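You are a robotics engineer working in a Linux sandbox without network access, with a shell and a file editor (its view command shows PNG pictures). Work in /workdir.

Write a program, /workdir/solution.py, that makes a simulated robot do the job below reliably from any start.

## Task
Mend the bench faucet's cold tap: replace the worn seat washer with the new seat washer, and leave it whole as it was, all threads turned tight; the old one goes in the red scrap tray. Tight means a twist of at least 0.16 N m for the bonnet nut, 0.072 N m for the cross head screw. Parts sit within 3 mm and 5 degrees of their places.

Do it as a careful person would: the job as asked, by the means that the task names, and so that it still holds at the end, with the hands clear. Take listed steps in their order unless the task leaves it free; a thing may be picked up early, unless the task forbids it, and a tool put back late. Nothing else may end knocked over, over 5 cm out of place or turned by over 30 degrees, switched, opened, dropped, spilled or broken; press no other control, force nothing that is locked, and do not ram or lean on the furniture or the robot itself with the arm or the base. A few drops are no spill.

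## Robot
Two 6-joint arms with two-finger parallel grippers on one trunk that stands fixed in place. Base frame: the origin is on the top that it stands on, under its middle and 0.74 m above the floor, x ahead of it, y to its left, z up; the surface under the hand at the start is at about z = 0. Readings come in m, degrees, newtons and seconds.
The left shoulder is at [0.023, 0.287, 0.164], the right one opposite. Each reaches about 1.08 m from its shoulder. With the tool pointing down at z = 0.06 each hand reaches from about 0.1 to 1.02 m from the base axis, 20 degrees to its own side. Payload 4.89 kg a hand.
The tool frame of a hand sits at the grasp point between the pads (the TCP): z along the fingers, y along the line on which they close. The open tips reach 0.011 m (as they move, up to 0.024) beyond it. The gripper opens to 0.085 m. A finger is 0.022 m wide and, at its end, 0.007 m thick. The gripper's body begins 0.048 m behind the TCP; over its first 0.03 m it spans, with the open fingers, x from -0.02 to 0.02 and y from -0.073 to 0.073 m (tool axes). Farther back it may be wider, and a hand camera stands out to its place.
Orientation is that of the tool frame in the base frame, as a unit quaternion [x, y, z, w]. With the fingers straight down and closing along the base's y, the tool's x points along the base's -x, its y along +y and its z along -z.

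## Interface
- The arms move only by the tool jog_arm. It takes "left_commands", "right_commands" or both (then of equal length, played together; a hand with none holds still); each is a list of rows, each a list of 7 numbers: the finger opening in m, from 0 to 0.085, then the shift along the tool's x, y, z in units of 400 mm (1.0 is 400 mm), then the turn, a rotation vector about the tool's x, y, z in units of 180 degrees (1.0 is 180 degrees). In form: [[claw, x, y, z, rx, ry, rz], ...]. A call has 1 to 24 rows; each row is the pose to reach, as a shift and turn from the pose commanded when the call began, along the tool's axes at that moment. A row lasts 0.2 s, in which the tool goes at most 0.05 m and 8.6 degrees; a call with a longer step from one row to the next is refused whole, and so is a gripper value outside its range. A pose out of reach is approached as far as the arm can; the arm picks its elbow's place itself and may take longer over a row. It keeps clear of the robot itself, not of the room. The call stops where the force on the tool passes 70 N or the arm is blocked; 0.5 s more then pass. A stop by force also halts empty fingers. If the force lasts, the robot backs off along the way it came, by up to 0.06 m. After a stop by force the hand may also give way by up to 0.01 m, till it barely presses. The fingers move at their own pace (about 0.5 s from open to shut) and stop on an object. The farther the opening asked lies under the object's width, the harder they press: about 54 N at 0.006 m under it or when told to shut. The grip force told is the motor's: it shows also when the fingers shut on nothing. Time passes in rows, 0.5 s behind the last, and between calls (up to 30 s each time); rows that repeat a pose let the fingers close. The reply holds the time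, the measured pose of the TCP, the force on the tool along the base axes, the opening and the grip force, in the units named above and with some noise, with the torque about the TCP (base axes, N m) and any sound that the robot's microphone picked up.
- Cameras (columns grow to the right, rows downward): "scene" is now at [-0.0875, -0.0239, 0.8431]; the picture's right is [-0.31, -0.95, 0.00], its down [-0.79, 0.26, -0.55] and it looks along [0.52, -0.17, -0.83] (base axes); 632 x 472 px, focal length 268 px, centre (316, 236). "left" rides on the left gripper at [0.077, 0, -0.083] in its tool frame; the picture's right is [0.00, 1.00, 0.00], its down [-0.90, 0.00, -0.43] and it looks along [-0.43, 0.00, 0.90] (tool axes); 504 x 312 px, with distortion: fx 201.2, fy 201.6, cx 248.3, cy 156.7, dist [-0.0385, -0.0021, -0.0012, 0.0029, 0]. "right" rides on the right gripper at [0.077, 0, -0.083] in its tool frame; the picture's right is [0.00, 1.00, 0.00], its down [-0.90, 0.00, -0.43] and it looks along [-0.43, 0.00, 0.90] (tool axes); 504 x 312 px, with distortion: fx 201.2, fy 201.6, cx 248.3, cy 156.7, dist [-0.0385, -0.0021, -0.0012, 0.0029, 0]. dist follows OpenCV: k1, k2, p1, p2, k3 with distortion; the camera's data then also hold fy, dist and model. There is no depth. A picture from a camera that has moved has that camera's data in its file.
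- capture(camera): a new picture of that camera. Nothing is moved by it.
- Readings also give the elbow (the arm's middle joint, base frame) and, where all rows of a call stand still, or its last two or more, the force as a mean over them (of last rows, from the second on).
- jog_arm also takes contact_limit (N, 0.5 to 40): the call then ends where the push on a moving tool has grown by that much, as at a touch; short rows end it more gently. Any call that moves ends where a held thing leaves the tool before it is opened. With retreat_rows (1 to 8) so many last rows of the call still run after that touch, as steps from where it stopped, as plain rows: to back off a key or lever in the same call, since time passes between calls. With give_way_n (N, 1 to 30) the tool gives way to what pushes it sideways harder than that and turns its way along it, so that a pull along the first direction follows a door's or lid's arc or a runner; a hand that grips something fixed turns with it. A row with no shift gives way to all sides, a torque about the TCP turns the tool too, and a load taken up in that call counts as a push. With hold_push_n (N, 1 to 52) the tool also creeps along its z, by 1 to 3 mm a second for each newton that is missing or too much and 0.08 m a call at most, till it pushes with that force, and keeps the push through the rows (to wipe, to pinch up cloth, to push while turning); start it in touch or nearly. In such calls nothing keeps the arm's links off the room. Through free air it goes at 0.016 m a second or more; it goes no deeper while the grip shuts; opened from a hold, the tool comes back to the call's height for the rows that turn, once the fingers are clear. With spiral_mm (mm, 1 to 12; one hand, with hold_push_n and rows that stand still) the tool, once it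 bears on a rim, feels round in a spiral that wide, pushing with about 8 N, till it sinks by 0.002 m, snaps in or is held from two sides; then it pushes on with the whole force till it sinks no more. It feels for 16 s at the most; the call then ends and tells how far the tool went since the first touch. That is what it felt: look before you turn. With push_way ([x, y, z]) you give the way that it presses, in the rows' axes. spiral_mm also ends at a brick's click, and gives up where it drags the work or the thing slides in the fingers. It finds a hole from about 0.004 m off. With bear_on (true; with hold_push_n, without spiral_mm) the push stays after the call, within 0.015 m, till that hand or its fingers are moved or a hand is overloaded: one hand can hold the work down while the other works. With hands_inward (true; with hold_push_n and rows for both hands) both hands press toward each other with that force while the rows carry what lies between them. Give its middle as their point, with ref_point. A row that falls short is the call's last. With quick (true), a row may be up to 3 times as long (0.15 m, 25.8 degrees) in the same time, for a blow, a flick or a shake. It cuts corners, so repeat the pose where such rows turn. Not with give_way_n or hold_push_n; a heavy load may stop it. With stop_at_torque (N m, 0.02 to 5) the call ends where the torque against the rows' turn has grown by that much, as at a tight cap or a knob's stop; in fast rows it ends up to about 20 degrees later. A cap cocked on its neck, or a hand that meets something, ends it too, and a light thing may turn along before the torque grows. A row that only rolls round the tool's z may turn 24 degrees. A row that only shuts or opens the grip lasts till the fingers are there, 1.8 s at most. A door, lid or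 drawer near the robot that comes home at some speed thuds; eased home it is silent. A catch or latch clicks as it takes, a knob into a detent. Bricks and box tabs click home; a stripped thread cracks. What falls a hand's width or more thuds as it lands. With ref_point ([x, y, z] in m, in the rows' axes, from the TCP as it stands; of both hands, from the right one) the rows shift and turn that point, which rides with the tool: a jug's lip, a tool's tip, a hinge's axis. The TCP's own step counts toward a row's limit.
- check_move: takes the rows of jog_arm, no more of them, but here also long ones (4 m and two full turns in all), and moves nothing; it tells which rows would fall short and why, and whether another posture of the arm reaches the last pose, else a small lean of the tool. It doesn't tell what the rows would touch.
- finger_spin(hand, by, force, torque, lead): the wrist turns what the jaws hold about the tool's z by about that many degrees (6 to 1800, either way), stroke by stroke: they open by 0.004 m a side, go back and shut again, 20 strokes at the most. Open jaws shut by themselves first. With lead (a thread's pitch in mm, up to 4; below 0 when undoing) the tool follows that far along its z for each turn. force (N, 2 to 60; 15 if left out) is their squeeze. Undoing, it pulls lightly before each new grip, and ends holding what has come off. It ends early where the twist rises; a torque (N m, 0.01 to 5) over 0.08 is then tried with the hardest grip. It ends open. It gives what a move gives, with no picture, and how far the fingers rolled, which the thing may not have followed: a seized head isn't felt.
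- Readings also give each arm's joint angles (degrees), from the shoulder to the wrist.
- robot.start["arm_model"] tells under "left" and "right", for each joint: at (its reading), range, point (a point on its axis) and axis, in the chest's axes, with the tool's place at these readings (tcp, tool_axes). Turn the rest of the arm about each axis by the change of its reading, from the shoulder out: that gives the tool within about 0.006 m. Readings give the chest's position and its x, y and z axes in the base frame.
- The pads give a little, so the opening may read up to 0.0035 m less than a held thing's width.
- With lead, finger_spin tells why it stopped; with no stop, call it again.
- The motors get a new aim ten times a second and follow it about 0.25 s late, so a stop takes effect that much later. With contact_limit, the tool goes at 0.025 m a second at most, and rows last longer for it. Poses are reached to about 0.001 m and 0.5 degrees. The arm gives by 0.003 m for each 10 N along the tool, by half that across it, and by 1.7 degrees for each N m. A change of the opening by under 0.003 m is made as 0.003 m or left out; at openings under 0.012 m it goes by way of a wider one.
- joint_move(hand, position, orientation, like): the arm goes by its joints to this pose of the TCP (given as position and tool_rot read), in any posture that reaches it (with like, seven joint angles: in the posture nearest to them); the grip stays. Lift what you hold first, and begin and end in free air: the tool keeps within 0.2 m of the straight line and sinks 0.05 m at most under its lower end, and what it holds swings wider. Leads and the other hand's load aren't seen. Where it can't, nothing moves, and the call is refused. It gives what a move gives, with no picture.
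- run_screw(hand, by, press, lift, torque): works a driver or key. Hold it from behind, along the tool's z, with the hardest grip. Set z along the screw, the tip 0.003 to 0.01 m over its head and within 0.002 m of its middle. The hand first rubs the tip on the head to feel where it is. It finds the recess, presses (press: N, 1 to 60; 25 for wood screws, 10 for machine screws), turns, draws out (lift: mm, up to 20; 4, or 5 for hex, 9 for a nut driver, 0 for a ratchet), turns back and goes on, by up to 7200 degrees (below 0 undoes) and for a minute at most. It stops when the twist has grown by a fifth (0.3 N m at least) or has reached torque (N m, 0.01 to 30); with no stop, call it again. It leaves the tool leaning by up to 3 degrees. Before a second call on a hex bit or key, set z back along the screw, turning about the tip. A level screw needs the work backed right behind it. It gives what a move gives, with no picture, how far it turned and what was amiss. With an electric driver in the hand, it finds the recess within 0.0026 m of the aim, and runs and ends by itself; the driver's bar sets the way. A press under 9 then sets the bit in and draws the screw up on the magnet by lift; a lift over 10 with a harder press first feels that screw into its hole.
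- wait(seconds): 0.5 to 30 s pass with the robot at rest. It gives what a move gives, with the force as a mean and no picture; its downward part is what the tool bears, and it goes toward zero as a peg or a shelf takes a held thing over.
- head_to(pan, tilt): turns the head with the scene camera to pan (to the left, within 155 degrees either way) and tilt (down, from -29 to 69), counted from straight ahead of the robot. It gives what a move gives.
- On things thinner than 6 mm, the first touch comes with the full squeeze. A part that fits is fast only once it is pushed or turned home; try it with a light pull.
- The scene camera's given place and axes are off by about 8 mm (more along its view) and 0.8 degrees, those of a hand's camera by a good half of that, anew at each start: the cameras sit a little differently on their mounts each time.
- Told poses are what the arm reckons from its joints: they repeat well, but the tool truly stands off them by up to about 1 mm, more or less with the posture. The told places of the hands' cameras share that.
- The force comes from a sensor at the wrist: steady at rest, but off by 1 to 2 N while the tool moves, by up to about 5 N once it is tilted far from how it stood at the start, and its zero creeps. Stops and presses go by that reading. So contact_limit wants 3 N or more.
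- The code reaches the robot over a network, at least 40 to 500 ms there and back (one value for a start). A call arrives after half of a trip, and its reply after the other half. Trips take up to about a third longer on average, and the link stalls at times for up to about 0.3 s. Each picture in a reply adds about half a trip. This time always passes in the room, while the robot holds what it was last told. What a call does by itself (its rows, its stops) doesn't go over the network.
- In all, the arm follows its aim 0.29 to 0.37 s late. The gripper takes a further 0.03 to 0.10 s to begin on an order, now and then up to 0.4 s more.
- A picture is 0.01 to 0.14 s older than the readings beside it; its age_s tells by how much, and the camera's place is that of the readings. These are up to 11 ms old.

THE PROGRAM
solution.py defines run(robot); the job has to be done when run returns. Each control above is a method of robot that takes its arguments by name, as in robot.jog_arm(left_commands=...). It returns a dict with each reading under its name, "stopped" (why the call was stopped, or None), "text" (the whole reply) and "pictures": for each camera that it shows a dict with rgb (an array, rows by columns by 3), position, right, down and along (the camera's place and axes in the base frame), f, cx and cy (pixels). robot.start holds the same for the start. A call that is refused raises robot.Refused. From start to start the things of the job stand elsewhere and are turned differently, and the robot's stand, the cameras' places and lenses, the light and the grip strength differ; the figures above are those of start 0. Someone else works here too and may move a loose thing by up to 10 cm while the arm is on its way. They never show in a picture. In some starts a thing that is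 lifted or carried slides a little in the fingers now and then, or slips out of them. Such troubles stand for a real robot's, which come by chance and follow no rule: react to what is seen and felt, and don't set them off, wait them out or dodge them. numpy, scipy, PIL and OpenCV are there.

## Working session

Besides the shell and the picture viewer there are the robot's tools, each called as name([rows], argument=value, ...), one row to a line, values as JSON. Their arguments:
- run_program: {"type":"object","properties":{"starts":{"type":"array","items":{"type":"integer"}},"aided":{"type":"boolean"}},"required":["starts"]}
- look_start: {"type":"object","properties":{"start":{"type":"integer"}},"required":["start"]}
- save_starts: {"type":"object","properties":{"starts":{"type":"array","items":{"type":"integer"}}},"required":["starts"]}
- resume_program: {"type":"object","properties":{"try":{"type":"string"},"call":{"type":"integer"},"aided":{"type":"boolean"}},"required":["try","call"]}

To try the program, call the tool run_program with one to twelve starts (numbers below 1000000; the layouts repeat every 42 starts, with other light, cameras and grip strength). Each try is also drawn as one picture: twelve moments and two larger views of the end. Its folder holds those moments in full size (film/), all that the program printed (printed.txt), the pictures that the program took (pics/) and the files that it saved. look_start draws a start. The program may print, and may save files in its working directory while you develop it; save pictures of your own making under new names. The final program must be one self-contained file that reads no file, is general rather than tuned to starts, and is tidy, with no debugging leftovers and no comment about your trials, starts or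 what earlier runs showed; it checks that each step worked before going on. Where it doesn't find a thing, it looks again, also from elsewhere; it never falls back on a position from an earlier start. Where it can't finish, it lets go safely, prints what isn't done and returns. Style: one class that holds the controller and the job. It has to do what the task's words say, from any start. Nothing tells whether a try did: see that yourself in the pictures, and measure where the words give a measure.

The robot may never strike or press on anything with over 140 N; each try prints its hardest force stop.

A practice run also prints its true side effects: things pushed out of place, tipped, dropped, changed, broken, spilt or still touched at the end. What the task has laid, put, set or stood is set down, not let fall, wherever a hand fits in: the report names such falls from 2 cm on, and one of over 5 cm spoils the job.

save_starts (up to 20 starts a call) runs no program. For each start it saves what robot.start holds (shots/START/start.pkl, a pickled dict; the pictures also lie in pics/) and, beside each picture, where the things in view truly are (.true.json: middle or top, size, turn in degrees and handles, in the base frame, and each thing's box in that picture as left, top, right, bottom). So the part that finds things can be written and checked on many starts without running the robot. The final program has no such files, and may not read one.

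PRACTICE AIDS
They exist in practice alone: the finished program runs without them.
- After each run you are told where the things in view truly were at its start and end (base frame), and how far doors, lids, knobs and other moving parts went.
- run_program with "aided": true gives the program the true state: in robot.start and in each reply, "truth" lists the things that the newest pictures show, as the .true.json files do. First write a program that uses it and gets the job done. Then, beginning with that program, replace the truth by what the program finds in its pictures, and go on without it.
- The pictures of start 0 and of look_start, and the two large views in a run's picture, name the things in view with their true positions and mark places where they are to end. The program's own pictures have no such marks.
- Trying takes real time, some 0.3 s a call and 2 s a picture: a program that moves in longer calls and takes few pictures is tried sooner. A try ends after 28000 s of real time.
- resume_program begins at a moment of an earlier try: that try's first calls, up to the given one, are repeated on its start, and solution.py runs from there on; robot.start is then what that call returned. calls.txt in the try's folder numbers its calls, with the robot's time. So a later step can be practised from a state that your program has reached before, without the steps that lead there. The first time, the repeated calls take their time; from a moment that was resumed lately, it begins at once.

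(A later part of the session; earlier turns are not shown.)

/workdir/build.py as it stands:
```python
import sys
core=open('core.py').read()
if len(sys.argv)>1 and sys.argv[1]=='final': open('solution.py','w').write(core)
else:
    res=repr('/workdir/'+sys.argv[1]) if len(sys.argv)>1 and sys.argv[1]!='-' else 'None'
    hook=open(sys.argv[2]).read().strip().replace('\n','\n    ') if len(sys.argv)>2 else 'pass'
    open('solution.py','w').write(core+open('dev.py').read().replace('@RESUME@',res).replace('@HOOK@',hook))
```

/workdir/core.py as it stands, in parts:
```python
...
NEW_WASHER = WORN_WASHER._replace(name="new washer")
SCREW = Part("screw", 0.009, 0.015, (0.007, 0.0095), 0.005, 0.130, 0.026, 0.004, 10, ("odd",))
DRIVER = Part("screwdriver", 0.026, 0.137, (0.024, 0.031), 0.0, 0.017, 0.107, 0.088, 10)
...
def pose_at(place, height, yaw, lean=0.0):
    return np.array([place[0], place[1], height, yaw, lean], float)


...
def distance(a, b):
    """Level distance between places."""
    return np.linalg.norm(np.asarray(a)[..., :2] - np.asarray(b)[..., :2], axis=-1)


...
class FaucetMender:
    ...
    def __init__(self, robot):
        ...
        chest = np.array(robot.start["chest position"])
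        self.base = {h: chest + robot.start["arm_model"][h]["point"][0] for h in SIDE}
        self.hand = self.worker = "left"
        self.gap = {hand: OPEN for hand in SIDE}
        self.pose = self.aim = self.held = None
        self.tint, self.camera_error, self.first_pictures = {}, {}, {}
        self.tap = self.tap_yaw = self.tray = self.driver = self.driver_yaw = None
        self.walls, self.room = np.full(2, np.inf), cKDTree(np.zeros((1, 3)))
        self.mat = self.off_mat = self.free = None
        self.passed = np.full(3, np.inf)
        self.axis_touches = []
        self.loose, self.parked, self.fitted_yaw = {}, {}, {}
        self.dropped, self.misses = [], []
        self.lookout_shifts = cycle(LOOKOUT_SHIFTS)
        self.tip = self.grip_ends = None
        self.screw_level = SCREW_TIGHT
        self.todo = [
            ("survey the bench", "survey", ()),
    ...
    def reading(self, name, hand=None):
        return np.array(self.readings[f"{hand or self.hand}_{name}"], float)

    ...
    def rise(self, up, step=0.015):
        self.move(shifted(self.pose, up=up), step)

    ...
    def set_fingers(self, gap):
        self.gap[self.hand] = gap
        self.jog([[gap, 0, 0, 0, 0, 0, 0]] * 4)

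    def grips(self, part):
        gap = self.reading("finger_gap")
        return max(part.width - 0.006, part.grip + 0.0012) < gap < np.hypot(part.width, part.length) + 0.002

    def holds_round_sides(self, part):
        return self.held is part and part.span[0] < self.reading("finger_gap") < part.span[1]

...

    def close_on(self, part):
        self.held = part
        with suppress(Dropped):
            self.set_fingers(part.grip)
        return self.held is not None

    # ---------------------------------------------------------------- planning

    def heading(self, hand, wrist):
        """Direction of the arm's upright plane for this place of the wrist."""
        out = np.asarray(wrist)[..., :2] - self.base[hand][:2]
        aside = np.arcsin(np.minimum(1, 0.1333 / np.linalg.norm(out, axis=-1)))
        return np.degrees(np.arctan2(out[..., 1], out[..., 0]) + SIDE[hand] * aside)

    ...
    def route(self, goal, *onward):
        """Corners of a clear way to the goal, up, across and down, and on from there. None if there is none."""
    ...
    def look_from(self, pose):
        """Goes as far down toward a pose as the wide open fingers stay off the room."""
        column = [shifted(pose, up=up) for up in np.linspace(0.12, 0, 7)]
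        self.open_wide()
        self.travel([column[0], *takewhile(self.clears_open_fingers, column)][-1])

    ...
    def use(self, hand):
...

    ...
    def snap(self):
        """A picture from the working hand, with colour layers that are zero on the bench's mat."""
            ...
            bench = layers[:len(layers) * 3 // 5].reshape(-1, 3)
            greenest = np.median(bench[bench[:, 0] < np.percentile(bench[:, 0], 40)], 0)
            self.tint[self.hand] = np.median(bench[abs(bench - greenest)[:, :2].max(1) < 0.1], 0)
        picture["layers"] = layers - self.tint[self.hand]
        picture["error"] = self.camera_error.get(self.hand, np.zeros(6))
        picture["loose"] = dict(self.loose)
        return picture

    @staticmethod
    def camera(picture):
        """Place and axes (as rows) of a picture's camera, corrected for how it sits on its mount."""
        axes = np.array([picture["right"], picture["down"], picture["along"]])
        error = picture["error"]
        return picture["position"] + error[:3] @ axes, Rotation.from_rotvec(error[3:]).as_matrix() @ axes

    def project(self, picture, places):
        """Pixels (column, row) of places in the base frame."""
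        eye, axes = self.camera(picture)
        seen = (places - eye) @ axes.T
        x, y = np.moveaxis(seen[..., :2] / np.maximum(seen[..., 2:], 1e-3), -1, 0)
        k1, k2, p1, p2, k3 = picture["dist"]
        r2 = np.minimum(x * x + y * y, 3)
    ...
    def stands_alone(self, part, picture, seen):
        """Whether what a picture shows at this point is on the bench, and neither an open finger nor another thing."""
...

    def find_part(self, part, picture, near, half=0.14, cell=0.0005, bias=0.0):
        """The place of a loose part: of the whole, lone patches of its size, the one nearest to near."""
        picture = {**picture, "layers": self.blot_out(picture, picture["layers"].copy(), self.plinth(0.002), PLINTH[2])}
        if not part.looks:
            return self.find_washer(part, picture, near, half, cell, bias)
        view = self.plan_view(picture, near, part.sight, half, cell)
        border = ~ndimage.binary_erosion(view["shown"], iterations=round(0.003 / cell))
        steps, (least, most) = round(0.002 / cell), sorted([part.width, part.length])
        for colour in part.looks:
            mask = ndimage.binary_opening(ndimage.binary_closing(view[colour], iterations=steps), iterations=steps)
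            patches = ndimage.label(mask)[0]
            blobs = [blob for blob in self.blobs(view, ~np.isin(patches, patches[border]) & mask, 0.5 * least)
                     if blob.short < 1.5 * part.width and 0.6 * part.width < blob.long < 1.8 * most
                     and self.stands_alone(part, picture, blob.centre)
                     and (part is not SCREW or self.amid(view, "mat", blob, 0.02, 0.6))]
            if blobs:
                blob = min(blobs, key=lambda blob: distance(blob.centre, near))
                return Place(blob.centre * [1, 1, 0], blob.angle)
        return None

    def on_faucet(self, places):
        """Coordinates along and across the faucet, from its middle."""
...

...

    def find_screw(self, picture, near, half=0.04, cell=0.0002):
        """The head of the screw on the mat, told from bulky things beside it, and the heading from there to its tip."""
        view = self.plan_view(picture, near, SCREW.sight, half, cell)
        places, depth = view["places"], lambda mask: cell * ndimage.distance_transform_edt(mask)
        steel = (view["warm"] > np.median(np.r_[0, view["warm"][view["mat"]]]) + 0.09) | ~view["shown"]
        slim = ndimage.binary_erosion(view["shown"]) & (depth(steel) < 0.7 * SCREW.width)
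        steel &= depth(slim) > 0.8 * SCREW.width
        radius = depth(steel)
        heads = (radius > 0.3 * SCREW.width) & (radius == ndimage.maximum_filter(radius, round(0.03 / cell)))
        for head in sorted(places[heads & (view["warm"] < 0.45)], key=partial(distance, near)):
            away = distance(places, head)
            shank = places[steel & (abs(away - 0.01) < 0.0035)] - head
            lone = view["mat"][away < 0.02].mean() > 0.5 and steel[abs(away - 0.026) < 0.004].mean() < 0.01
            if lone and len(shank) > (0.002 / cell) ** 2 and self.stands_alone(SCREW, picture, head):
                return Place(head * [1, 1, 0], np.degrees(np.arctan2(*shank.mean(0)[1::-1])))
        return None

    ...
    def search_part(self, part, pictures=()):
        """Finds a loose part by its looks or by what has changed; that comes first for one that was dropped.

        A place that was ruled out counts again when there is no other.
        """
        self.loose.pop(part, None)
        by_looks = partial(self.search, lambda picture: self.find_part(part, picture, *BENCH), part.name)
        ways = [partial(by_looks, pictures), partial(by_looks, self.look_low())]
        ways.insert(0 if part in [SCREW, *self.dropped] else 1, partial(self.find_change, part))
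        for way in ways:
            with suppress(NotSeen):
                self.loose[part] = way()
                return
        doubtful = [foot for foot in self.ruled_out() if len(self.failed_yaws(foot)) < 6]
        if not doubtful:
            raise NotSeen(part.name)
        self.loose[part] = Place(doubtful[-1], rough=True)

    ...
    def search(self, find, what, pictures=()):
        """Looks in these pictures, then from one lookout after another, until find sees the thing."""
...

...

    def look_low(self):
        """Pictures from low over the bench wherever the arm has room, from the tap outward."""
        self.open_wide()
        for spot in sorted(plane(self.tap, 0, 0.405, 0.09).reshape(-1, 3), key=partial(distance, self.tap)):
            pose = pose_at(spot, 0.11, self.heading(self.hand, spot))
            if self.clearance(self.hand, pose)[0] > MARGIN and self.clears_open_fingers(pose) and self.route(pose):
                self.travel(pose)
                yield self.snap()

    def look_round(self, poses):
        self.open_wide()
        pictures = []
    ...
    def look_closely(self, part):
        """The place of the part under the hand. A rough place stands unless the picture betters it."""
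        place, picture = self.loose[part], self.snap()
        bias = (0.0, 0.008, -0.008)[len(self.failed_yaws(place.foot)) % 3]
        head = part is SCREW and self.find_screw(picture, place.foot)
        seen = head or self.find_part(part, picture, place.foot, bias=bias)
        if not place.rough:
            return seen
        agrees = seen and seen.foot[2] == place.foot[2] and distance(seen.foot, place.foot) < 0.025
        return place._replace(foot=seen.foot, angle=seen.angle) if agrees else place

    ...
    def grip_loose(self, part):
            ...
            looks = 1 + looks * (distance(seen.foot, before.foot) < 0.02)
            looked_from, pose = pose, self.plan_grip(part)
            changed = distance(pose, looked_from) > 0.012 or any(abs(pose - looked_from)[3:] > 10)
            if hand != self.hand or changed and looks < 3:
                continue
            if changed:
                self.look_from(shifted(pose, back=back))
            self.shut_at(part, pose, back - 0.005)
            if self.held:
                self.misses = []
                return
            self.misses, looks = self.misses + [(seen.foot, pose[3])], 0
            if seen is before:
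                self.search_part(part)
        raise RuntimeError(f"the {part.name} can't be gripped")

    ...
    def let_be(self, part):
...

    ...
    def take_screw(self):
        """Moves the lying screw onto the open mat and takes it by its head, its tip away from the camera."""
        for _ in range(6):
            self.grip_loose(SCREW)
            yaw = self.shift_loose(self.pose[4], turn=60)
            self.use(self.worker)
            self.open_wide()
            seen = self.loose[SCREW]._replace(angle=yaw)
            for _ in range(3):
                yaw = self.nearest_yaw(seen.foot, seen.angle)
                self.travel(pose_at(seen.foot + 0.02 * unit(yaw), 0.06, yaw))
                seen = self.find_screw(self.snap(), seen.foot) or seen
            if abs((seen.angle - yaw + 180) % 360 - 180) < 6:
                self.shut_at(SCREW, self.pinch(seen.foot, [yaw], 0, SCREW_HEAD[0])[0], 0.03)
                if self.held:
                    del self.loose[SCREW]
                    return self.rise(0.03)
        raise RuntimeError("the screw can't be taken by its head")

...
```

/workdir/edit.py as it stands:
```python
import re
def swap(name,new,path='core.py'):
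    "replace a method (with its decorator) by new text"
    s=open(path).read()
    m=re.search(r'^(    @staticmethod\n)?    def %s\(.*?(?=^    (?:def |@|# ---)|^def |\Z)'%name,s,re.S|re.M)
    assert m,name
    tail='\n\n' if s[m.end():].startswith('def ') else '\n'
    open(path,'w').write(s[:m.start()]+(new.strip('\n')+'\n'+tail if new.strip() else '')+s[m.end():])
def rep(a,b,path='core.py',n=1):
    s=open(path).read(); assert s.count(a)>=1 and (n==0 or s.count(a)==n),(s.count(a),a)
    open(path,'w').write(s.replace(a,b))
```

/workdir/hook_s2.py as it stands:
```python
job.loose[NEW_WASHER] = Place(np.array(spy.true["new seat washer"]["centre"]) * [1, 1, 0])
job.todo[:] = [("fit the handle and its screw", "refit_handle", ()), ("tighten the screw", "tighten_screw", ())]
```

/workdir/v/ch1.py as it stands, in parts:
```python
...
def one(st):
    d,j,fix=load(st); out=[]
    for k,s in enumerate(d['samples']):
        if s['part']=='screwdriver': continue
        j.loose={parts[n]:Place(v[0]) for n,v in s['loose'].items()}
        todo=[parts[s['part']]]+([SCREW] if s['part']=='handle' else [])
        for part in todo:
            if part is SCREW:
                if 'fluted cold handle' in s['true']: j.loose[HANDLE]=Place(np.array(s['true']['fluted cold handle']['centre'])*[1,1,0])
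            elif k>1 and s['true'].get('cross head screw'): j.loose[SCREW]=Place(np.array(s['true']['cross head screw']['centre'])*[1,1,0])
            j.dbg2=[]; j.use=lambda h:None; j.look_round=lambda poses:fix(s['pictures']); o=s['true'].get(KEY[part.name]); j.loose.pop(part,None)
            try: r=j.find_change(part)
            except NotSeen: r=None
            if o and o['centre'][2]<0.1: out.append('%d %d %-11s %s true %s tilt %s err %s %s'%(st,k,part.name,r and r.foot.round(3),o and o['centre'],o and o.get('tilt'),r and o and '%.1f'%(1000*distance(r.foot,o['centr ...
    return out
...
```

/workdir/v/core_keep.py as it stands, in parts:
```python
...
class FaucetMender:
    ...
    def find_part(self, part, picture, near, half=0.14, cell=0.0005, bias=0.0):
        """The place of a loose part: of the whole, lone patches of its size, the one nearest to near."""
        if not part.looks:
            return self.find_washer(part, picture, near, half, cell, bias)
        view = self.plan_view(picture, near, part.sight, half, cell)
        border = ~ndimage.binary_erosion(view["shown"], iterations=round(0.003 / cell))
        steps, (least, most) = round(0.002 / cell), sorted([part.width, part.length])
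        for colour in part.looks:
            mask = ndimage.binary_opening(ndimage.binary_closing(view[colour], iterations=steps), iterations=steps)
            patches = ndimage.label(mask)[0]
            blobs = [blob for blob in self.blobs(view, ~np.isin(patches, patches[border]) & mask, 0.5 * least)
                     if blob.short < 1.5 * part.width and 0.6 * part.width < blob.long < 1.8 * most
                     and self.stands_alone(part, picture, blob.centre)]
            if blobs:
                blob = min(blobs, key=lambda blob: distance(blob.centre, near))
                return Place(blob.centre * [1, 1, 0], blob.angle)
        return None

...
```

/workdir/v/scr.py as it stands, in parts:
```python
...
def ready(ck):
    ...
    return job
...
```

```bash
cd /workdir && python - <<'E'
from edit import *
swap('look_low','''
    def look_low(self):
        """Pictures from low over the free spots of the mat, from the tap outward."""
        spots = {tuple(spot // 0.07): spot for spot in self.free}
        for spot in sorted(spots.values(), key=partial(distance, self.tap)):
            self.use(self.worker)
            pose = pose_at(spot, 0.11, self.heading(self.hand, spot))
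            if self.route(pose):
                self.look_from(pose)
                yield self.snap()
''')
rep('''        self.mat = self.off_mat = self.free = None
''','''        self.mat, self.off_mat, self.free = None, None, []
''')
rep('''0.130, 0.026, 0.004, 10, ("odd",))''','''0.130, 0.026, 0.004, 10)''')
rep('''        if not part.looks:
            return self.find_washer''','''        if part is SCREW:
            return self.find_screw(picture, near, half, cell)
        if not part.looks:
            return self.find_washer''')
rep('''                     and self.stands_alone(part, picture, blob.centre)
                     and (part is not SCREW or self.amid(view, "mat", blob, 0.02, 0.6))]''','''                     and self.stands_alone(part, picture, blob.centre)]''')
rep('''        head = part is SCREW and self.find_screw(picture, place.foot)
        seen = head or self.find_part(part, picture, place.foot, bias=bias)''','''        seen = self.find_part(part, picture, place.foot, bias=bias)''')
swap('amid','''
    @staticmethod
    def amid(view, colour, blob, radius):
        """Whether a fair share of what lies round a patch has the colour; that tells it from look-alikes elsewhere."""
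        return view[colour][distance(view["places"], blob.centre) < radius].mean() > 0.2
''')
rep('def find_screw(self, picture, near, half=0.04, cell=0.0002):','def find_screw(self, picture, near, half, cell):')
rep('seen = self.find_screw(self.snap(), seen.foot) or seen','seen = self.find_screw(self.snap(), seen.foot, 0.045, 0.0002) or seen')
s=open('core.py').read()
import re
m=re.search(r'    def find_screw\(.*?(?=    def failed_yaws)',s,re.S); body=m[0]; s=s.replace(body,'').replace('    def find_part(',body+'    def find_part(')
open('core.py','w').write(s)
E
grep -n "amid(" core.py; awk 'length>120' core.py; python build.py runs/094_start137/x_ck286.pkl hook_s2.py
```

```text
597:    def amid(view, colour, blob, radius):
609:        blues = [blob.centre for blob in self.cap_blobs(view, "blue") if self.amid(view, "mat", blob, 0.2)]
619:                 and self.amid(view, "wood", blob, 0.07)]
626:                 if misfit(blob) < 0.025 and blob.fill > 0.85 and self.amid(view, "mat", blob, 0.14)]
```

resume_program(try="094_start137", call=286, aided=true)

```text
start 137: the program ran to its end; ended at 1105 s after 525 calls; force stops 0; side effects: none; picture: runs/096_start137/film.png
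truly, at the start (base frame, m): bench faucet middle [0.205, -0.166, 0.077], turned -78.0 degrees; fluted cold handle middle [0.244, -0.21, 0.116], turned -78.0 degrees; blue button cap middle [0.244, -0.21, 0.144], turned -78.0 degrees; scrap top [0.244, -0.456, 0.004], turned -108.0 degrees; short cross screwdriver middle [0.324, 0.135, 0.086], turned -90.0 degrees; faucet leaflet middle [0.515, -0.215, 0.133], turned -90.0 degrees; faucet parts board middle [0.263, 0.154, 0.03], turned -90.0 degrees
truly, at the end (base frame, m): bench faucet middle [0.205, -0.166, 0.077], turned -78.0 degrees; fluted cold handle middle [0.244, -0.21, 0.116], turned 86.0 degrees; blue button cap middle [0.34, -0.34, 0.007], turned -78.0 degrees; short cross screwdriver middle [0.325, 0.134, 0.086], turned -89.0 degrees; faucet parts board middle [0.263, 0.153, 0.03], turned -90.0 degrees; faucet leaflet middle [0.515, -0.215, 0.133], turned -90.0 degrees
   !! 403 stopped in row 3 (right hand): the held thing left the tool; the commanded pose is now the measured one
The cold tap has its new washer and is whole again.
```

```bash
cd /workdir && grep -E "~find|!!|==|close_on|~press|~moved" runs/096_start137/x_log.txt | grep -v "None true" | cut -c1-150 | head -40; python build.py runs/094_start150/x_ck276.pkl hook_s2.py
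```

```text
   ~find_part handle [ 0.3599 -0.5289  0.    ] angle 111 n=0 err 0.9 true [0.36, -0.528, 0.024] tilt 0 yaw -69.0
293  451.9 r   360.3  -528.7   39.0  -60.3  -0.2 F   0.2  -0.6  -0.2 Tz -0.01 g 39.2 52N set_fingers<close_on<pick_up<refit<refit_handle  
   ~press_on handle 0.6
   ~press_on screw -5.3
   ~find_screw screw [ 0.319 -0.434  0.   ] angle -60 n=0 err 1.0 true [0.319, -0.435, 0.004] tilt 77 yaw -148.0
   ~find_part screw [ 0.319 -0.434  0.   ] angle -60 n=0 err 1.0 true [0.319, -0.435, 0.004] tilt 77 yaw -148.0
   ~find_screw screw [ 0.321 -0.437  0.   ] angle 92 n=0 err 2.8 true [0.319, -0.435, 0.004] tilt 77 yaw -148.0
   ~find_part screw [ 0.321 -0.437  0.   ] angle 92 n=0 err 2.8 true [0.319, -0.435, 0.004] tilt 77 yaw -148.0
403  578.0 r   328.4  -436.9   28.5   -0.1   0.1 F   2.0   0.4   2.6 Tz -0.01 g  5.9  0N set_fingers<close_on<shut_at<grip_loose<take_screw<replace_s 
   !! 403 stopped in row 3 (right hand): the held thing left the tool; the commanded pose is now the measured one
   ~find_screw screw [ 0.314  -0.4505  0.    ] angle 34 n=0 err 3.9 true [0.317, -0.448, 0.004] tilt 77 yaw -11.0
   ~find_part screw [ 0.314  -0.4505  0.    ] angle 34 n=0 err 3.9 true [0.317, -0.448, 0.004] tilt 77 yaw -11.0
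   ~find_screw screw [ 0.3155 -0.4505  0.    ] angle 41 n=0 err 2.9 true [0.317, -0.448, 0.004] tilt 77 yaw -11.0
   ~find_part screw [ 0.3155 -0.4505  0.    ] angle 41 n=0 err 2.9 true [0.317, -0.448, 0.004] tilt 77 yaw -11.0
   ~find_screw screw [ 0.314  -0.4515  0.    ] angle 43 n=0 err 4.6 true [0.317, -0.448, 0.004] tilt 77 yaw -11.0
   ~find_part screw [ 0.314  -0.4515  0.    ] angle 43 n=0 err 4.6 true [0.317, -0.448, 0.004] tilt 77 yaw -11.0
431  612.9 r   319.2  -458.2   29.5  -50.0   0.2 F  -2.5  -3.6   8.4 Tz  0.02 g  3.8 48N set_fingers<close_on<shut_at<grip_loose<take_screw<replace_s 
   ~find_screw screw [ 0.313 -0.451  0.   ] angle 32 n=0 err 5.7 true [0.317, -0.447, 0.004] tilt 77 yaw -10.0
   ~find_part screw [ 0.313 -0.451  0.   ] angle 32 n=0 err 5.7 true [0.317, -0.447, 0.004] tilt 77 yaw -10.0
672  858.9 r   319.7  -451.1   25.9    0.2   0.3 F   0.4  -0.6   0.3 Tz  0.01 g  9.1 26N set_fingers<close_on<shut_at<grip_loose<take_screw<replace_s 
   ~find_screw screw [ 0.3512 -0.5096  0.    ] angle 63 n=0 err 4.7 true [0.352, -0.505, 0.004] tilt 77 yaw 14.0
   ~find_screw screw [ 0.3516 -0.5092  0.    ] angle 63 n=0 err 4.2 true [0.352, -0.505, 0.004] tilt 77 yaw 14.0
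   ~find_screw screw [ 0.3518 -0.5096  0.    ] angle 62 n=0 err 4.6 true [0.352, -0.505, 0.004] tilt 77 yaw 14.0
694  891.3 r   348.8  -515.7   26.6   62.9  -0.1 F   0.5  -0.2   0.5 Tz  0.00 g  8.8 25N set_fingers<close_on<shut_at<take_screw<replace_screw<refit_ 
   ~press_on screw -0.1
== call 714 t 924 done: fit the handle and its screw 
727  945.2 r   325.8   135.2  124.1   30.5   0.2 F  -0.2  -0.4   0.5 Tz  0.00 g 25.9 52N set_fingers<close_on<find_flats<take_driver<tighten_screw  
== call 811 t 1105 done: tighten the screw tip [  3.8   0.  107.2]
```

resume_program(try="094_start150", call=276, aided=true)

```text
start 150: the program ran to its end; ended at 1866 s after 1267 calls; force stops 1, the hardest at 70 N; side effects: none; picture: runs/097_start150/film.png
truly, at the start (base frame, m): bench faucet middle [0.305, -0.181, 0.077], turned -81.0 degrees; new seat washer middle [0.195, 0.074, 0.007], turned -12.0 degrees; fluted cold handle middle [0.342, -0.226, 0.116], turned -81.0 degrees; blue button cap middle [0.342, -0.226, 0.144], turned -81.0 degrees; scrap top [0.304, -0.472, 0.004], turned -96.0 degrees; short cross screwdriver middle [0.394, 0.147, 0.086], turned -101.0 degrees; faucet leaflet middle [0.625, -0.16, 0.133], turned -90.0 degrees; faucet parts board middle [0.338, 0.178, 0.03], turned -101.0 degrees; red scrap tray middle [0.304, -0.472, 0.011], turned -96.0 degrees; red shop towel middle [0.323, -0.724, 0.018], its own corners [[0.279, -0.715, 0.001], [0.244, -0.782, 0.015], [0.362, -0.872, 0.003], [0.341, -0.597, 0.001]], 33% lying open
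truly, at the end (base frame, m): bench faucet middle [0.305, -0.181, 0.077], turned -81.0 degrees; new seat washer middle [0.195, 0.074, 0.007], turned -12.0 degrees; fluted cold handle middle [0.342, -0.226, 0.116], turned 144.0 degrees; blue button cap middle [0.4, -0.369, 0.007], turned -81.0 degrees; scrap top [0.304, -0.472, 0.004], turned -96.0 degrees; short cross screwdriver middle [0.395, 0.147, 0.086], turned -100.0 degrees; faucet parts board middle [0.338, 0.177, 0.03], turned -101.0 degrees
   !! 704 stopped in row 13 (right hand): the force on the tool passed its limit at 70 N (the readings are from after the stop); the commanded pose is now the measured one
Stopped: the screw is not to be found. Not done: fit the handle and its screw; tighten the screw.
```

```bash
cd /workdir; grep -E "~find|!!|==|close_on|~press|~moved|~held" runs/097_start150/x_log.txt | grep -v "None true" | grep -v "~find_part screw" | cut -c1-160 | head -70; grep -B22 -A6 "^704 " runs/097_start150/x_log.txt | grep -v "check: short" | cut -c1-170
```

```text
   ~find_part handle [ 0.4625 -0.4401  0.    ] angle 45 n=0 err 4.7 true [0.459, -0.437, 0.024] tilt 180 yaw -53.0
283  450.1 r   458.9  -437.5   39.2  -30.1   0.2 F  -0.6   0.2   0.1 Tz  0.01 g 39.2 46N set_fingers<close_on<pick_up<refit<refit_handle  
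   ~held 283 fluted cold handle [ 0.1  0.5 15.2] tilt 180 
   ~moved 365 fluted cold handle [0.451, -0.428, 0.024] -> [0.415, -0.496, 0.024] yaw 76.0 77.0 tilt 180
368  570.7 r   451.1  -435.4   28.2   98.6 -15.0 F  -0.4   0.0   0.1 Tz  0.03 g  0.0 34N set_fingers<close_on<upend<take_afresh<put_on_tap<refit<refi  
379  588.1 r   451.6  -429.4   26.0   98.6   0.1 F  -0.5   0.2   0.7 Tz  0.03 g  0.0 37N set_fingers<close_on<upend<take_afresh<put_on_tap<refit<refi  
389  604.6 r   451.8  -435.2   27.8   98.7 -15.0 F  -0.8   0.0   0.2 Tz  0.00 g  0.0 37N set_fingers<close_on<upend<take_afresh<put_on_tap<refit<refi  
400  621.9 r   451.1  -429.4   25.8   98.7   0.0 F  -0.5   0.1   0.6 Tz  0.02 g  0.0 38N set_fingers<close_on<upend<take_afresh<put_on_tap<refit<refi  
   ~find_part handle [ 0.413  -0.4971  0.    ] angle 135 n=0 err 2.3 true [0.415, -0.496, 0.024] tilt 180 yaw 77.0
   ~find_part handle [ 0.4188 -0.4952  0.    ] angle 135 n=0 err 3.9 true [0.415, -0.496, 0.024] tilt 180 yaw 77.0
419  646.4 r   418.7  -495.2   26.1   40.1  -0.0 F  -0.3   0.4   0.3 Tz  0.02 g 39.2 46N set_fingers<close_on<shut_at<grip_loose<take_loose<pick_up<t  
   ~held 419 fluted cold handle [3.2 0.4 2.1] tilt 180 
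423  653.5 r   418.7  -495.6   39.3  -50.1  -0.0 F  -0.2   0.3   0.1 Tz  0.00 g 39.2 47N set_fingers<close_on<round_at<take_loose<pick_up<take_afresh  
   ~held 423 fluted cold handle [ 0.3  0.6 15.3] tilt 180 
427  660.6 r   418.6  -495.6   39.1   40.3   0.0 F  -0.4   0.2  -0.1 Tz -0.01 g 39.2 47N set_fingers<close_on<round_at<take_loose<pick_up<take_afresh  
   ~held 427 fluted cold handle [-0.7  0.2 15.1] tilt 180 
523  792.3 r   451.1  -436.2   28.1   98.8 -15.1 F  -0.3   0.0   0.1 Tz  0.02 g 39.2 46N set_fingers<close_on<upend<take_afresh<put_on_tap<refit<refi  
   ~held 523 fluted cold handle [-6.  -0.   5.9] tilt 180 
   ~held 529 fluted cold handle [-6.6  1.2  5.6] tilt 136 (SLID)
   ~held 530 fluted cold handle [-5.1  0.7  5.6] tilt 99 (SLID)
544  829.8 r   446.1  -425.1   28.1  -51.2 -14.9 F  -0.3   0.2   1.3 Tz -0.03 g 39.2 46N set_fingers<close_on<upend<take_afresh<put_on_tap<refit<refi  
   ~held 544 fluted cold handle [-14.2   0.4  12.2] tilt 90 
   ~held 550 fluted cold handle [-15.3   0.8  12.8] tilt 9 (SLID)
   ~find_part handle [ 0.4539 -0.4351  0.    ] angle 20 n=0 err 3.2 true [0.453, -0.432, 0.024] tilt 0 yaw 90.0
   ~find_part handle [ 0.4538 -0.4333  0.    ] angle 44 n=0 err 1.5 true [0.453, -0.432, 0.024] tilt 0 yaw 90.0
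   ~find_part handle [ 0.4534 -0.4326  0.    ] angle 43 n=0 err 0.7 true [0.453, -0.432, 0.024] tilt 0 yaw 90.0
578  872.4 r   453.3  -432.7   26.3   39.8   0.1 F  -0.5   0.2   0.5 Tz  0.00 g 39.2 46N set_fingers<close_on<shut_at<grip_loose<take_loose<pick_up<t  
   ~held 578 fluted cold handle [-0.2  0.7  2.3] tilt 0 
582  879.7 r   453.1  -432.5   38.9  -50.2   0.0 F  -0.4   0.3  -0.4 Tz -0.01 g 39.2 47N set_fingers<close_on<round_at<take_loose<pick_up<take_afresh  
   ~held 582 fluted cold handle [ 0.4  0.2 14.9] tilt 0 
586  886.7 r   453.1  -432.4   38.8   39.5   0.0 F  -0.3   0.0  -0.2 Tz -0.01 g 39.2 47N set_fingers<close_on<round_at<take_loose<pick_up<take_afresh  
   ~held 586 fluted cold handle [-0.2  0.4 14.8] tilt 0 
   ~press_on handle 0.6
   ~press_on screw -4.7
   ~find_change screw [ 0.3677 -0.3136  0.    ] angle 0 n=1328 err 1.4 true [0.369, -0.314, 0.004] tilt 77 yaw 144.0
   ~find_screw screw [ 0.3647 -0.3146  0.    ] angle 2 n=0 err 4.3 true [0.369, -0.314, 0.004] tilt 77 yaw 144.0
634  955.0 r   365.7  -319.1   29.3   99.8  -0.2 F  -3.6  -0.2  13.0 Tz  0.01 g  4.1 44N set_fingers<close_on<shut_at<grip_loose<take_screw<replace_s  
   ~held 634 cross head screw [-5.4 -4.3 25.3] tilt 77 
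   ~find_screw screw [ 0.3662 -0.3151  0.    ] angle 9 n=0 err 3.5 true [0.369, -0.313, 0.004] tilt 77 yaw 140.0
   ~find_screw screw [ 0.3672 -0.3156  0.    ] angle 15 n=0 err 3.1 true [0.369, -0.313, 0.004] tilt 77 yaw 140.0
   ~find_change screw [ 0.368  -0.3133  0.    ] angle 0 n=1356 err 1.1 true [0.369, -0.313, 0.004] tilt 77 yaw 140.0
   ~find_screw screw [ 0.365  -0.3158  0.    ] angle 13 n=0 err 4.9 true [0.369, -0.313, 0.004] tilt 77 yaw 140.0
   ~find_screw screw [ 0.365  -0.3158  0.    ] angle 9 n=0 err 4.9 true [0.369, -0.313, 0.004] tilt 77 yaw 140.0
   !! 704 stopped in row 13 (right hand): the force on the tool passed its limit at 70 N (the readings are from after the stop); the commanded pose is now the m
959 1296.6 r   365.5  -322.8   28.6  100.0 -14.9 F  -0.3  -0.3   1.8 Tz  0.03 g  4.4  3N set_fingers<close_on<shut_at<grip_loose<take_screw<replace_s  
   ~held 959 cross head screw [-2.4 -5.  26.1] tilt 78 
   ~find_screw screw [0.316 0.045 0.   ] angle -145 n=0 err 361.9 true [0.369, -0.313, 0.004] tilt 77 yaw 144.0
681 1010.4 r   342.5  -224.2  230.1    8.9  -0.1 F   0.0  -0.2   0.6 Tz  0.01 g 85.1  0N roll<turn_to<travel<look_round<find_change<search_part<grip_  
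682 1011.6 r   342.5  -224.2  230.1    8.9  -0.1 F  -0.2   0.0   0.6 Tz  0.01 g 85.1  0N move<travel<look_round<find_change<search_part<grip_loose<ta  
683 capture snap<look_round<find_change<search_part<grip_loose<take_scre
684 1013.6 r   342.6  -224.2  229.9   99.1  -0.0 F   0.0   0.0   0.5 Tz  0.00 g 85.1  0N roll<turn_to<travel<look_round<find_change<search_part<grip_  
685 1014.8 r   342.6  -224.2  230.0   99.0  -0.0 F  -0.1  -0.2   0.3 Tz  0.00 g 85.1  0N move<travel<look_round<find_change<search_part<grip_loose<ta  
686 capture snap<look_round<find_change<search_part<grip_loose<take_scre
   ~find_change screw [ 0.368  -0.3133  0.    ] angle 0 n=1356 err 1.1 true [0.369, -0.313, 0.004] tilt 77 yaw 140.0
689 1018.0 r   359.0  -306.4  209.9  140.0  15.0 F  -0.3   0.5   0.2 Tz -0.03 g 85.1  0N move<travel<look_from<grip_loose<take_screw<replace_screw<re  
690 1019.6 r   359.2  -305.9  106.0  140.0  15.0 F   0.0   0.2   0.6 Tz -0.02 g 85.1  0N move<travel<look_from<grip_loose<take_screw<replace_screw<re  
691 capture snap<look_closely<grip_loose<take_screw<replace_screw<refit_
   ~find_screw screw [ 0.365  -0.3158  0.    ] angle 13 n=0 err 4.9 true [0.369, -0.313, 0.004] tilt 77 yaw 140.0
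   ~find_part screw [ 0.365  -0.3158  0.    ] angle 13 n=0 err 4.9 true [0.369, -0.313, 0.004] tilt 77 yaw 140.0
695 1021.9 r   349.0  -297.6  154.3  140.0  15.0 F  -0.2   0.3  -0.6 Tz -0.04 g 85.1  0N move<travel<look_from<grip_loose<take_screw<replace_screw<re  
696 1023.2 r   349.4  -297.7  209.4  140.0  15.0 F   0.0   0.3  -0.5 Tz -0.05 g 85.1  0N move<travel<look_from<grip_loose<take_screw<replace_screw<re  
697 1024.6 r   370.6  -320.6  210.6  139.9  -0.0 F  -0.7   0.0   0.1 Tz  0.00 g 85.1  0N move<travel<look_from<grip_loose<take_screw<replace_screw<re  
698 1026.2 r   369.7  -320.5  106.0  139.9   0.0 F  -0.2  -0.4   0.5 Tz  0.01 g 85.1  0N move<travel<look_from<grip_loose<take_screw<replace_screw<re  
699 capture snap<look_closely<grip_loose<take_screw<replace_screw<refit_
   ~find_screw screw [ 0.365  -0.3158  0.    ] angle 9 n=0 err 4.9 true [0.369, -0.313, 0.004] tilt 77 yaw 140.0
   ~find_part screw [ 0.365  -0.3158  0.    ] angle 9 n=0 err 4.9 true [0.369, -0.313, 0.004] tilt 77 yaw 140.0
701 1028.7 r   369.7  -320.5  106.0  139.9   0.0 F  -0.4  -0.3   0.2 Tz  0.00 g 30.3  0N set_fingers<open_for<shut_at<grip_loose<take_screw<replace_s  
702 1031.0 r   370.1  -320.6   81.1  139.9   0.0 F  -0.2  -0.2   0.3 Tz  0.02 g 30.3  0N feel<shut_at<grip_loose<take_screw<replace_screw<refit_handl  
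703 1032.2 r   370.1  -320.6   81.1  139.9   0.0 F  -0.3  -0.1   0.4 Tz  0.00 g 30.3  0N move<settle<shut_at<grip_loose<take_screw<replace_screw<refi  
704 1035.3 r   370.3  -320.6   40.4  140.0  -0.2 F  -0.6   0.3   0.9 Tz  0.01 g 30.3  0N feel<shut_at<grip_loose<take_screw<replace_screw<refit_handl  STOP
   !! 704 stopped in row 13 (right hand): the force on the tool passed its limit at 70 N (the readings are from after the stop); the commanded pose is now the measured on
705 1036.8 r   370.4  -320.6   40.5  140.0  -0.2 F  -0.4   0.1   0.5 Tz  0.01 g 30.3  0N set_fingers<open_for<shut_at<grip_loose<take_screw<replace_s  
706 1038.6 r   370.3  -320.8   95.9  140.0   0.0 F  -0.5   0.1  -0.1 Tz -0.02 g 30.3  0N move<shut_at<grip_loose<take_screw<replace_screw<refit_handl  
707 1039.8 r   370.1  -320.6  106.1  140.0   0.0 F  -0.2   0.0  -0.1 Tz -0.01 g 30.3  0N move<rise<shut_at<grip_loose<take_screw<replace_screw<refit_  
710 1041.8 r   370.2  -319.5  209.8  140.0  -0.1 F  -0.1  -0.2  -0.1 Tz -0.01 g 85.1  0N move<travel<look_from<grip_loose<take_screw<replace_screw<re  
711 1046.1 r   365.4  -315.6  210.0   10.0   0.1 F  -0.3   0.1   0.3 Tz  0.00 g 85.1  0N move<travel<look_from<grip_loose<take_screw<replace_screw<re  
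```

View /workdir/runs/097_start150/film.png

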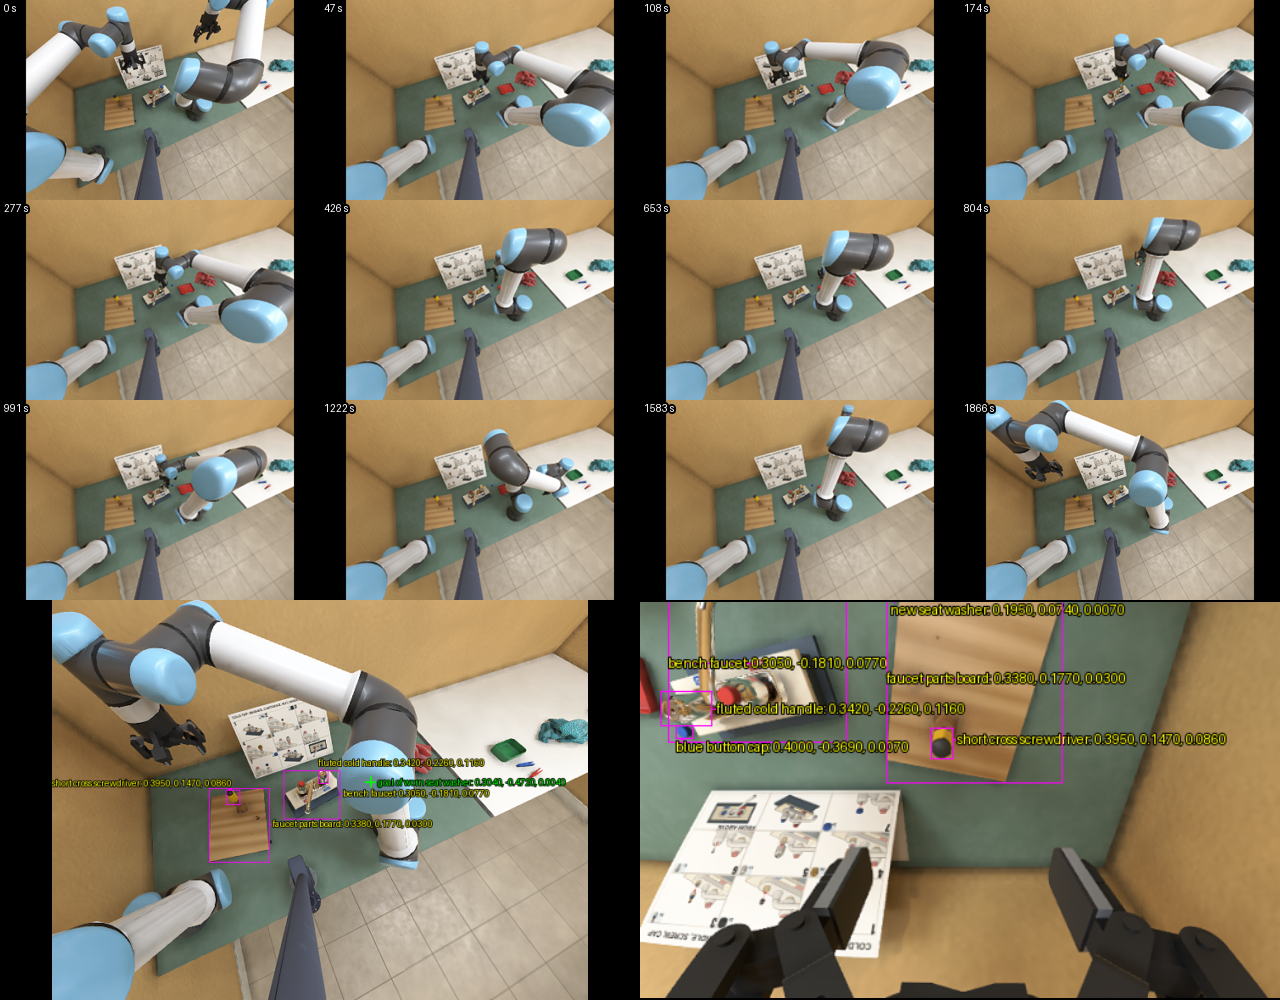

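```bash
cd /workdir && grep -A22 "^711 " runs/097_start150/x_log.txt | grep -v "check: short" | cut -c1-150; grep -E "shut_at|look_closely" runs/097_start150/x_log.txt | awk '$1>730' | grep -E "capture|STOP|close_on" | cut -c1-140; python - <<'E'
import sys; sys.path.insert(0,'v')
from scr import *
job=ready('runs/094_start150/x_ck276.pkl'); print(job.on_faucet(np.array([0.365,-0.3155,0])), job.tap_yaw)
E
```

```text
711 1046.1 r   365.4  -315.6  210.0   10.0   0.1 F  -0.3   0.1   0.3 Tz  0.00 g 85.1  0N move<travel<look_from<grip_loose<take_screw<replace_screw<re 
712 1047.5 r   365.5  -315.5  166.2   10.1   0.1 F  -0.6   0.1   0.6 Tz  0.01 g 85.1  0N move<travel<look_from<grip_loose<take_screw<replace_screw<re 
713 capture snap<look_closely<grip_loose<take_screw<replace_screw<refit_
   ~find_screw screw None true [0.369, -0.313, 0.004] tilt 77 yaw 140.0
   ~find_part screw None true [0.369, -0.313, 0.004] tilt 77 yaw 140.0
715 1050.0 r   365.5  -315.5  166.3   10.1   0.1 F  -0.3   0.1   0.6 Tz  0.01 g 30.0  0N set_fingers<open_for<shut_at<grip_loose<take_screw<replace_s 
716 1053.1 r   365.4  -315.2  119.5   10.1   0.1 F  -0.1   0.1   0.6 Tz  0.02 g 30.0  0N feel<shut_at<grip_loose<take_screw<replace_screw<refit_handl 
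717 1056.1 r   365.2  -315.7   81.4   10.1   0.1 F  -0.2   0.0   0.9 Tz  0.02 g 30.0  0N feel<shut_at<grip_loose<take_screw<replace_screw<refit_handl 
718 1057.3 r   365.1  -315.7   81.5   10.1   0.1 F  -0.4   0.0   0.9 Tz  0.00 g 30.0  0N move<settle<shut_at<grip_loose<take_screw<replace_screw<refi 
719 1058.5 r   365.7  -315.9   78.7   10.1   0.1 F  -0.5   0.0   0.2 Tz -0.01 g 30.0  0N feel<shut_at<grip_loose<take_screw<replace_screw<refit_handl 
720 1060.0 r   365.6  -316.0   78.2   10.1   0.1 F  -0.3  -0.2   0.4 Tz -0.01 g 30.0  0N set_fingers<open_for<shut_at<grip_loose<take_screw<replace_s 
721 1061.8 r   364.8  -315.9  132.7   10.1  -0.3 F  -0.7   0.3  -0.1 Tz -0.02 g 30.0  0N move<shut_at<grip_loose<take_screw<replace_screw<refit_handl 
722 1063.4 r   364.7  -315.8  166.1   10.1  -0.3 F   0.0   0.0   0.3 Tz -0.01 g 30.0  0N move<rise<shut_at<grip_loose<take_screw<replace_screw<refit_ 
724 1065.5 r   364.8  -315.7  209.4   10.0  -0.3 F  -0.2  -0.1   0.0 Tz -0.01 g 85.1  0N move<travel<look_round<find_change<search_part<grip_loose<ta 
725 1068.8 r   343.0  -224.2  329.4   98.9   0.2 F   0.0  -0.4  -0.1 Tz -0.02 g 85.1  0N move<travel<look_round<find_change<search_part<grip_loose<ta 
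726 capture snap<look_round<find_change<search_part<grip_loose<take_scre
727 1070.9 r   343.2  -224.3  329.4    8.7   0.1 F  -0.3  -0.3   0.0 Tz -0.01 g 85.1  0N roll<turn_to<travel<look_round<find_change<search_part<grip_ 
728 1072.1 r   343.2  -224.3  329.4    8.7   0.1 F  -0.4  -0.3   0.2 Tz -0.01 g 85.1  0N move<travel<look_round<find_change<search_part<grip_loose<ta 
729 capture snap<look_round<find_change<search_part<grip_loose<take_scre
730 1074.2 r   343.1  -224.3  329.9  -80.9   0.1 F  -0.2  -0.2   0.3 Tz  0.00 g 85.1  0N roll<turn_to<travel<look_round<find_change<search_part<grip_ 
731 1075.4 r   343.1  -224.3  329.8  -80.9   0.1 F  -0.4   0.0   0.3 Tz -0.01 g 85.1  0N move<travel<look_round<find_change<search_part<grip_loose<ta 
732 capture snap<look_round<find_change<search_part<grip_loose<take_scre
733 1077.1 r   343.3  -223.6  230.2  -80.8   0.1 F   0.0   0.3   0.8 Tz -0.01 g 85.1  0N move<travel<look_round<find_change<search_part<grip_loose<ta 
953 capture snap<look_closely<grip_loose<take_screw<replace_screw<refit_
959 1296.6 r   365.5  -322.8   28.6  100.0 -14.9 F  -0.3  -0.3   1.8 Tz  0.03 g  4.4  3N set_fingers<close_on<shut_at<grip_loose<take_screw<
1076 capture snap<look_closely<grip_loose<take_screw<replace_screw<refit_
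1307 capture snap<look_closely<grip_loose<take_screw<replace_screw<refit_
1312 1642.3 r   371.3  -319.5   44.6  -30.1  -0.1 F  -0.3  -0.5   1.5 Tz  0.01 g 29.6  0N feel<shut_at<grip_loose<take_screw<replace_screw<r
(np.float64(0.1420479031447051), np.float64(0.008724020618649434)) -81.24273067680603
```

```bash
cd /workdir && python - <<'E'
from edit import *
swap('close_on','''
    def close_on(self, part):
        """True if the fingers get hold of the part; the screw may also be caught where it is thin."""
        for gap in (part.grip, 0.0) if part is SCREW else (part.grip,):
            self.held = part
            with suppress(Dropped):
                self.set_fingers(gap)
                return True
        return False
''')
swap('grips','''
    def grips(self, part):
        least = max(part.width - 0.0065, self.gap[self.hand] + 0.0012)
        return least < self.reading("finger_gap") < np.hypot(part.width, part.length) + 0.002
''')
rep('''                if self.held:
                    del self.loose[SCREW]
                    return self.rise(0.03)
''','''                if self.holds_round_sides(SCREW):
                    del self.loose[SCREW]
                    return self.rise(0.03)
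                self.let_be(SCREW)
''')
E
grep -n "open_wide\|self.gap\[" core.py; grep -h "close_on<shut_at<take_screw" runs/*/x_log.txt | cut -c1-100 | head -20; python build.py runs/094_start150/x_ck276.pkl hook_s2.py
```

```text
247:        return np.column_stack([np.full(len(poses), self.gap[self.hand]), shifts, turns])
310:            rows[:, 0], rows[:, 3], rows[:, 6] = self.gap[self.hand], -up / 0.4 * share, -turn / 180 * share
342:        self.gap[self.hand] = gap
346:        least = max(part.width - 0.0065, self.gap[self.hand] + 0.0012)
477:        self.open_wide()
857:        self.open_wide()
943:    def open_wide(self):
944:        self.gap[self.hand] = OPEN
1317:            self.open_wide()
1344:        self.open_wide()
1711:        self.open_wide()
939 1559.8 r   114.0  -134.9   26.5  -47.8   0.1 F   0.7   0.1  -0.3 Tz -0.01 g  9.2 40N set_fingers
938 1559.0 r   115.3  -134.3   26.1  -52.9   0.3 F   0.5   1.4  -0.6 Tz -0.01 g  8.9 40N set_fingers
770 1268.9 r   283.8  -169.2   25.9  157.9   0.0 F  -0.3   0.0   0.3 Tz -0.02 g  8.7 45N set_fingers
999 1675.8 r   332.8  -183.2   26.0   12.1   0.1 F   0.3   0.1   1.0 Tz  0.00 g  9.2 37N set_fingers
738 1148.4 l   437.3   215.2   26.5  -24.6  -0.1 F   0.8   0.1  -0.4 Tz  0.04 g  9.2 32N set_fingers
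694  891.3 r   348.8  -515.7   26.6   62.9  -0.1 F   0.5  -0.2   0.5 Tz  0.00 g  8.8 25N set_fingers
```

resume_program(try="094_start150", call=276, aided=true)

```text
start 150: the program ran to its end; ended at 1250 s after 520 calls; force stops 0; side effects: none; picture: runs/098_start150/film.png
truly, at the start (base frame, m): bench faucet middle [0.305, -0.181, 0.077], turned -81.0 degrees; new seat washer middle [0.195, 0.074, 0.007], turned -12.0 degrees; fluted cold handle middle [0.342, -0.226, 0.116], turned -81.0 degrees; blue button cap middle [0.342, -0.226, 0.144], turned -81.0 degrees; scrap top [0.304, -0.472, 0.004], turned -96.0 degrees; short cross screwdriver middle [0.394, 0.147, 0.086], turned -101.0 degrees; faucet leaflet middle [0.625, -0.16, 0.133], turned -90.0 degrees; faucet parts board middle [0.338, 0.178, 0.03], turned -101.0 degrees; red scrap tray middle [0.304, -0.472, 0.011], turned -96.0 degrees; red shop towel middle [0.323, -0.724, 0.018], its own corners [[0.279, -0.715, 0.001], [0.244, -0.782, 0.015], [0.362, -0.872, 0.003], [0.341, -0.597, 0.001]], 33% lying open
truly, at the end (base frame, m): bench faucet middle [0.305, -0.181, 0.077], turned -81.0 degrees; fluted cold handle middle [0.342, -0.226, 0.116], turned -152.0 degrees; short cross screwdriver middle [0.391, 0.144, 0.086], turned -99.0 degrees; faucet parts board middle [0.337, 0.176, 0.03], turned -101.0 degrees; faucet leaflet middle [0.625, -0.16, 0.133], turned -90.0 degrees
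The cold tap has its new washer and is whole again.
```

```bash
cd /workdir && grep -E "~find|!!|==|close_on|~press|~moved|~held" runs/098_start150/x_log.txt | grep -v "None true" | grep -v "~find_part screw" | awk '/press_on screw/{f=1} f' | cut -c1-140 | head -24; python build.py runs/094_start152/x_ck313.pkl hook_s2.py
```

```text
   ~press_on screw -5.0
   ~find_change screw [ 0.3676 -0.3137  0.    ] angle 0 n=1328 err 1.4 true [0.369, -0.314, 0.004] tilt 77 yaw 144.0
   ~find_screw screw [ 0.3651 -0.3152  0.    ] angle 6 n=0 err 4.1 true [0.369, -0.314, 0.004] tilt 77 yaw 144.0
628  949.1 r   365.6  -319.3   29.9  100.4   0.2 F  -2.1   0.8  12.8 Tz  0.00 g  4.1 34N set_fingers<close_on<shut_at<grip_loose<take_screw<
   ~held 628 cross head screw [-4.7 -4.3 25.9] tilt 76 
629  950.7 r   365.7  -319.4   29.9  100.4   0.1 F  -1.6   0.6  12.7 Tz  0.01 g  4.1 35N set_fingers<close_on<shut_at<grip_loose<take_screw<
   ~find_screw screw [ 0.4506 -0.4298  0.    ] angle 36 n=0 err 4.5 true [0.453, -0.426, 0.004] tilt 77 yaw 171.0
   ~find_screw screw [ 0.4514 -0.4296  0.    ] angle 41 n=0 err 3.9 true [0.453, -0.426, 0.004] tilt 77 yaw 171.0
   ~find_screw screw [ 0.4514 -0.4294  0.    ] angle 39 n=0 err 3.8 true [0.453, -0.426, 0.004] tilt 77 yaw 171.0
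657  991.2 r   446.0  -434.6   26.0   41.2   0.0 F  -0.4  -0.3   0.5 Tz  0.01 g  8.9 20N set_fingers<close_on<shut_at<take_screw<replace_scr
   ~held 657 cross head screw [-11.7   1.2  22. ] tilt 77 
   ~held 662 cross head screw [-10.5   0.5  23.3] tilt 2 (SLID)
   ~press_on screw -0.1
== call 680 t 1027 done: fit the handle and its screw 
693 1048.4 r   397.9   146.3  124.5   20.1  -0.1 F  -0.8   0.4   1.1 Tz  0.01 g 25.9 46N set_fingers<close_on<find_flats<take_driver<tighten
   ~held 693 short cross screwdriver [ 2.9  0.7 38.5] tilt 3 
   ~held 703 short cross screwdriver [ 1.2 -1.  39.2] tilt 2 (SLID)
   ~held 718 short cross screwdriver [ 2.3  0.8 39. ] tilt 3 (SLID)
   ~held 719 short cross screwdriver [ 2.6 -1.2 38.9] tilt 3 (SLID)
   ~held 721 short cross screwdriver [ 2.   0.6 38.9] tilt 3 (SLID)
   ~held 743 short cross screwdriver [ 2.6 -1.2 39.1] tilt 3 (SLID)
   ~held 745 short cross screwdriver [ 2.5  1.2 38.9] tilt 2 (SLID)
   ~held 751 short cross screwdriver [ 2.8 -1.2 38.3] tilt 3 (SLID)
   ~held 753 short cross screwdriver [ 1.9  0.5 39.2] tilt 3 (SLID)
```

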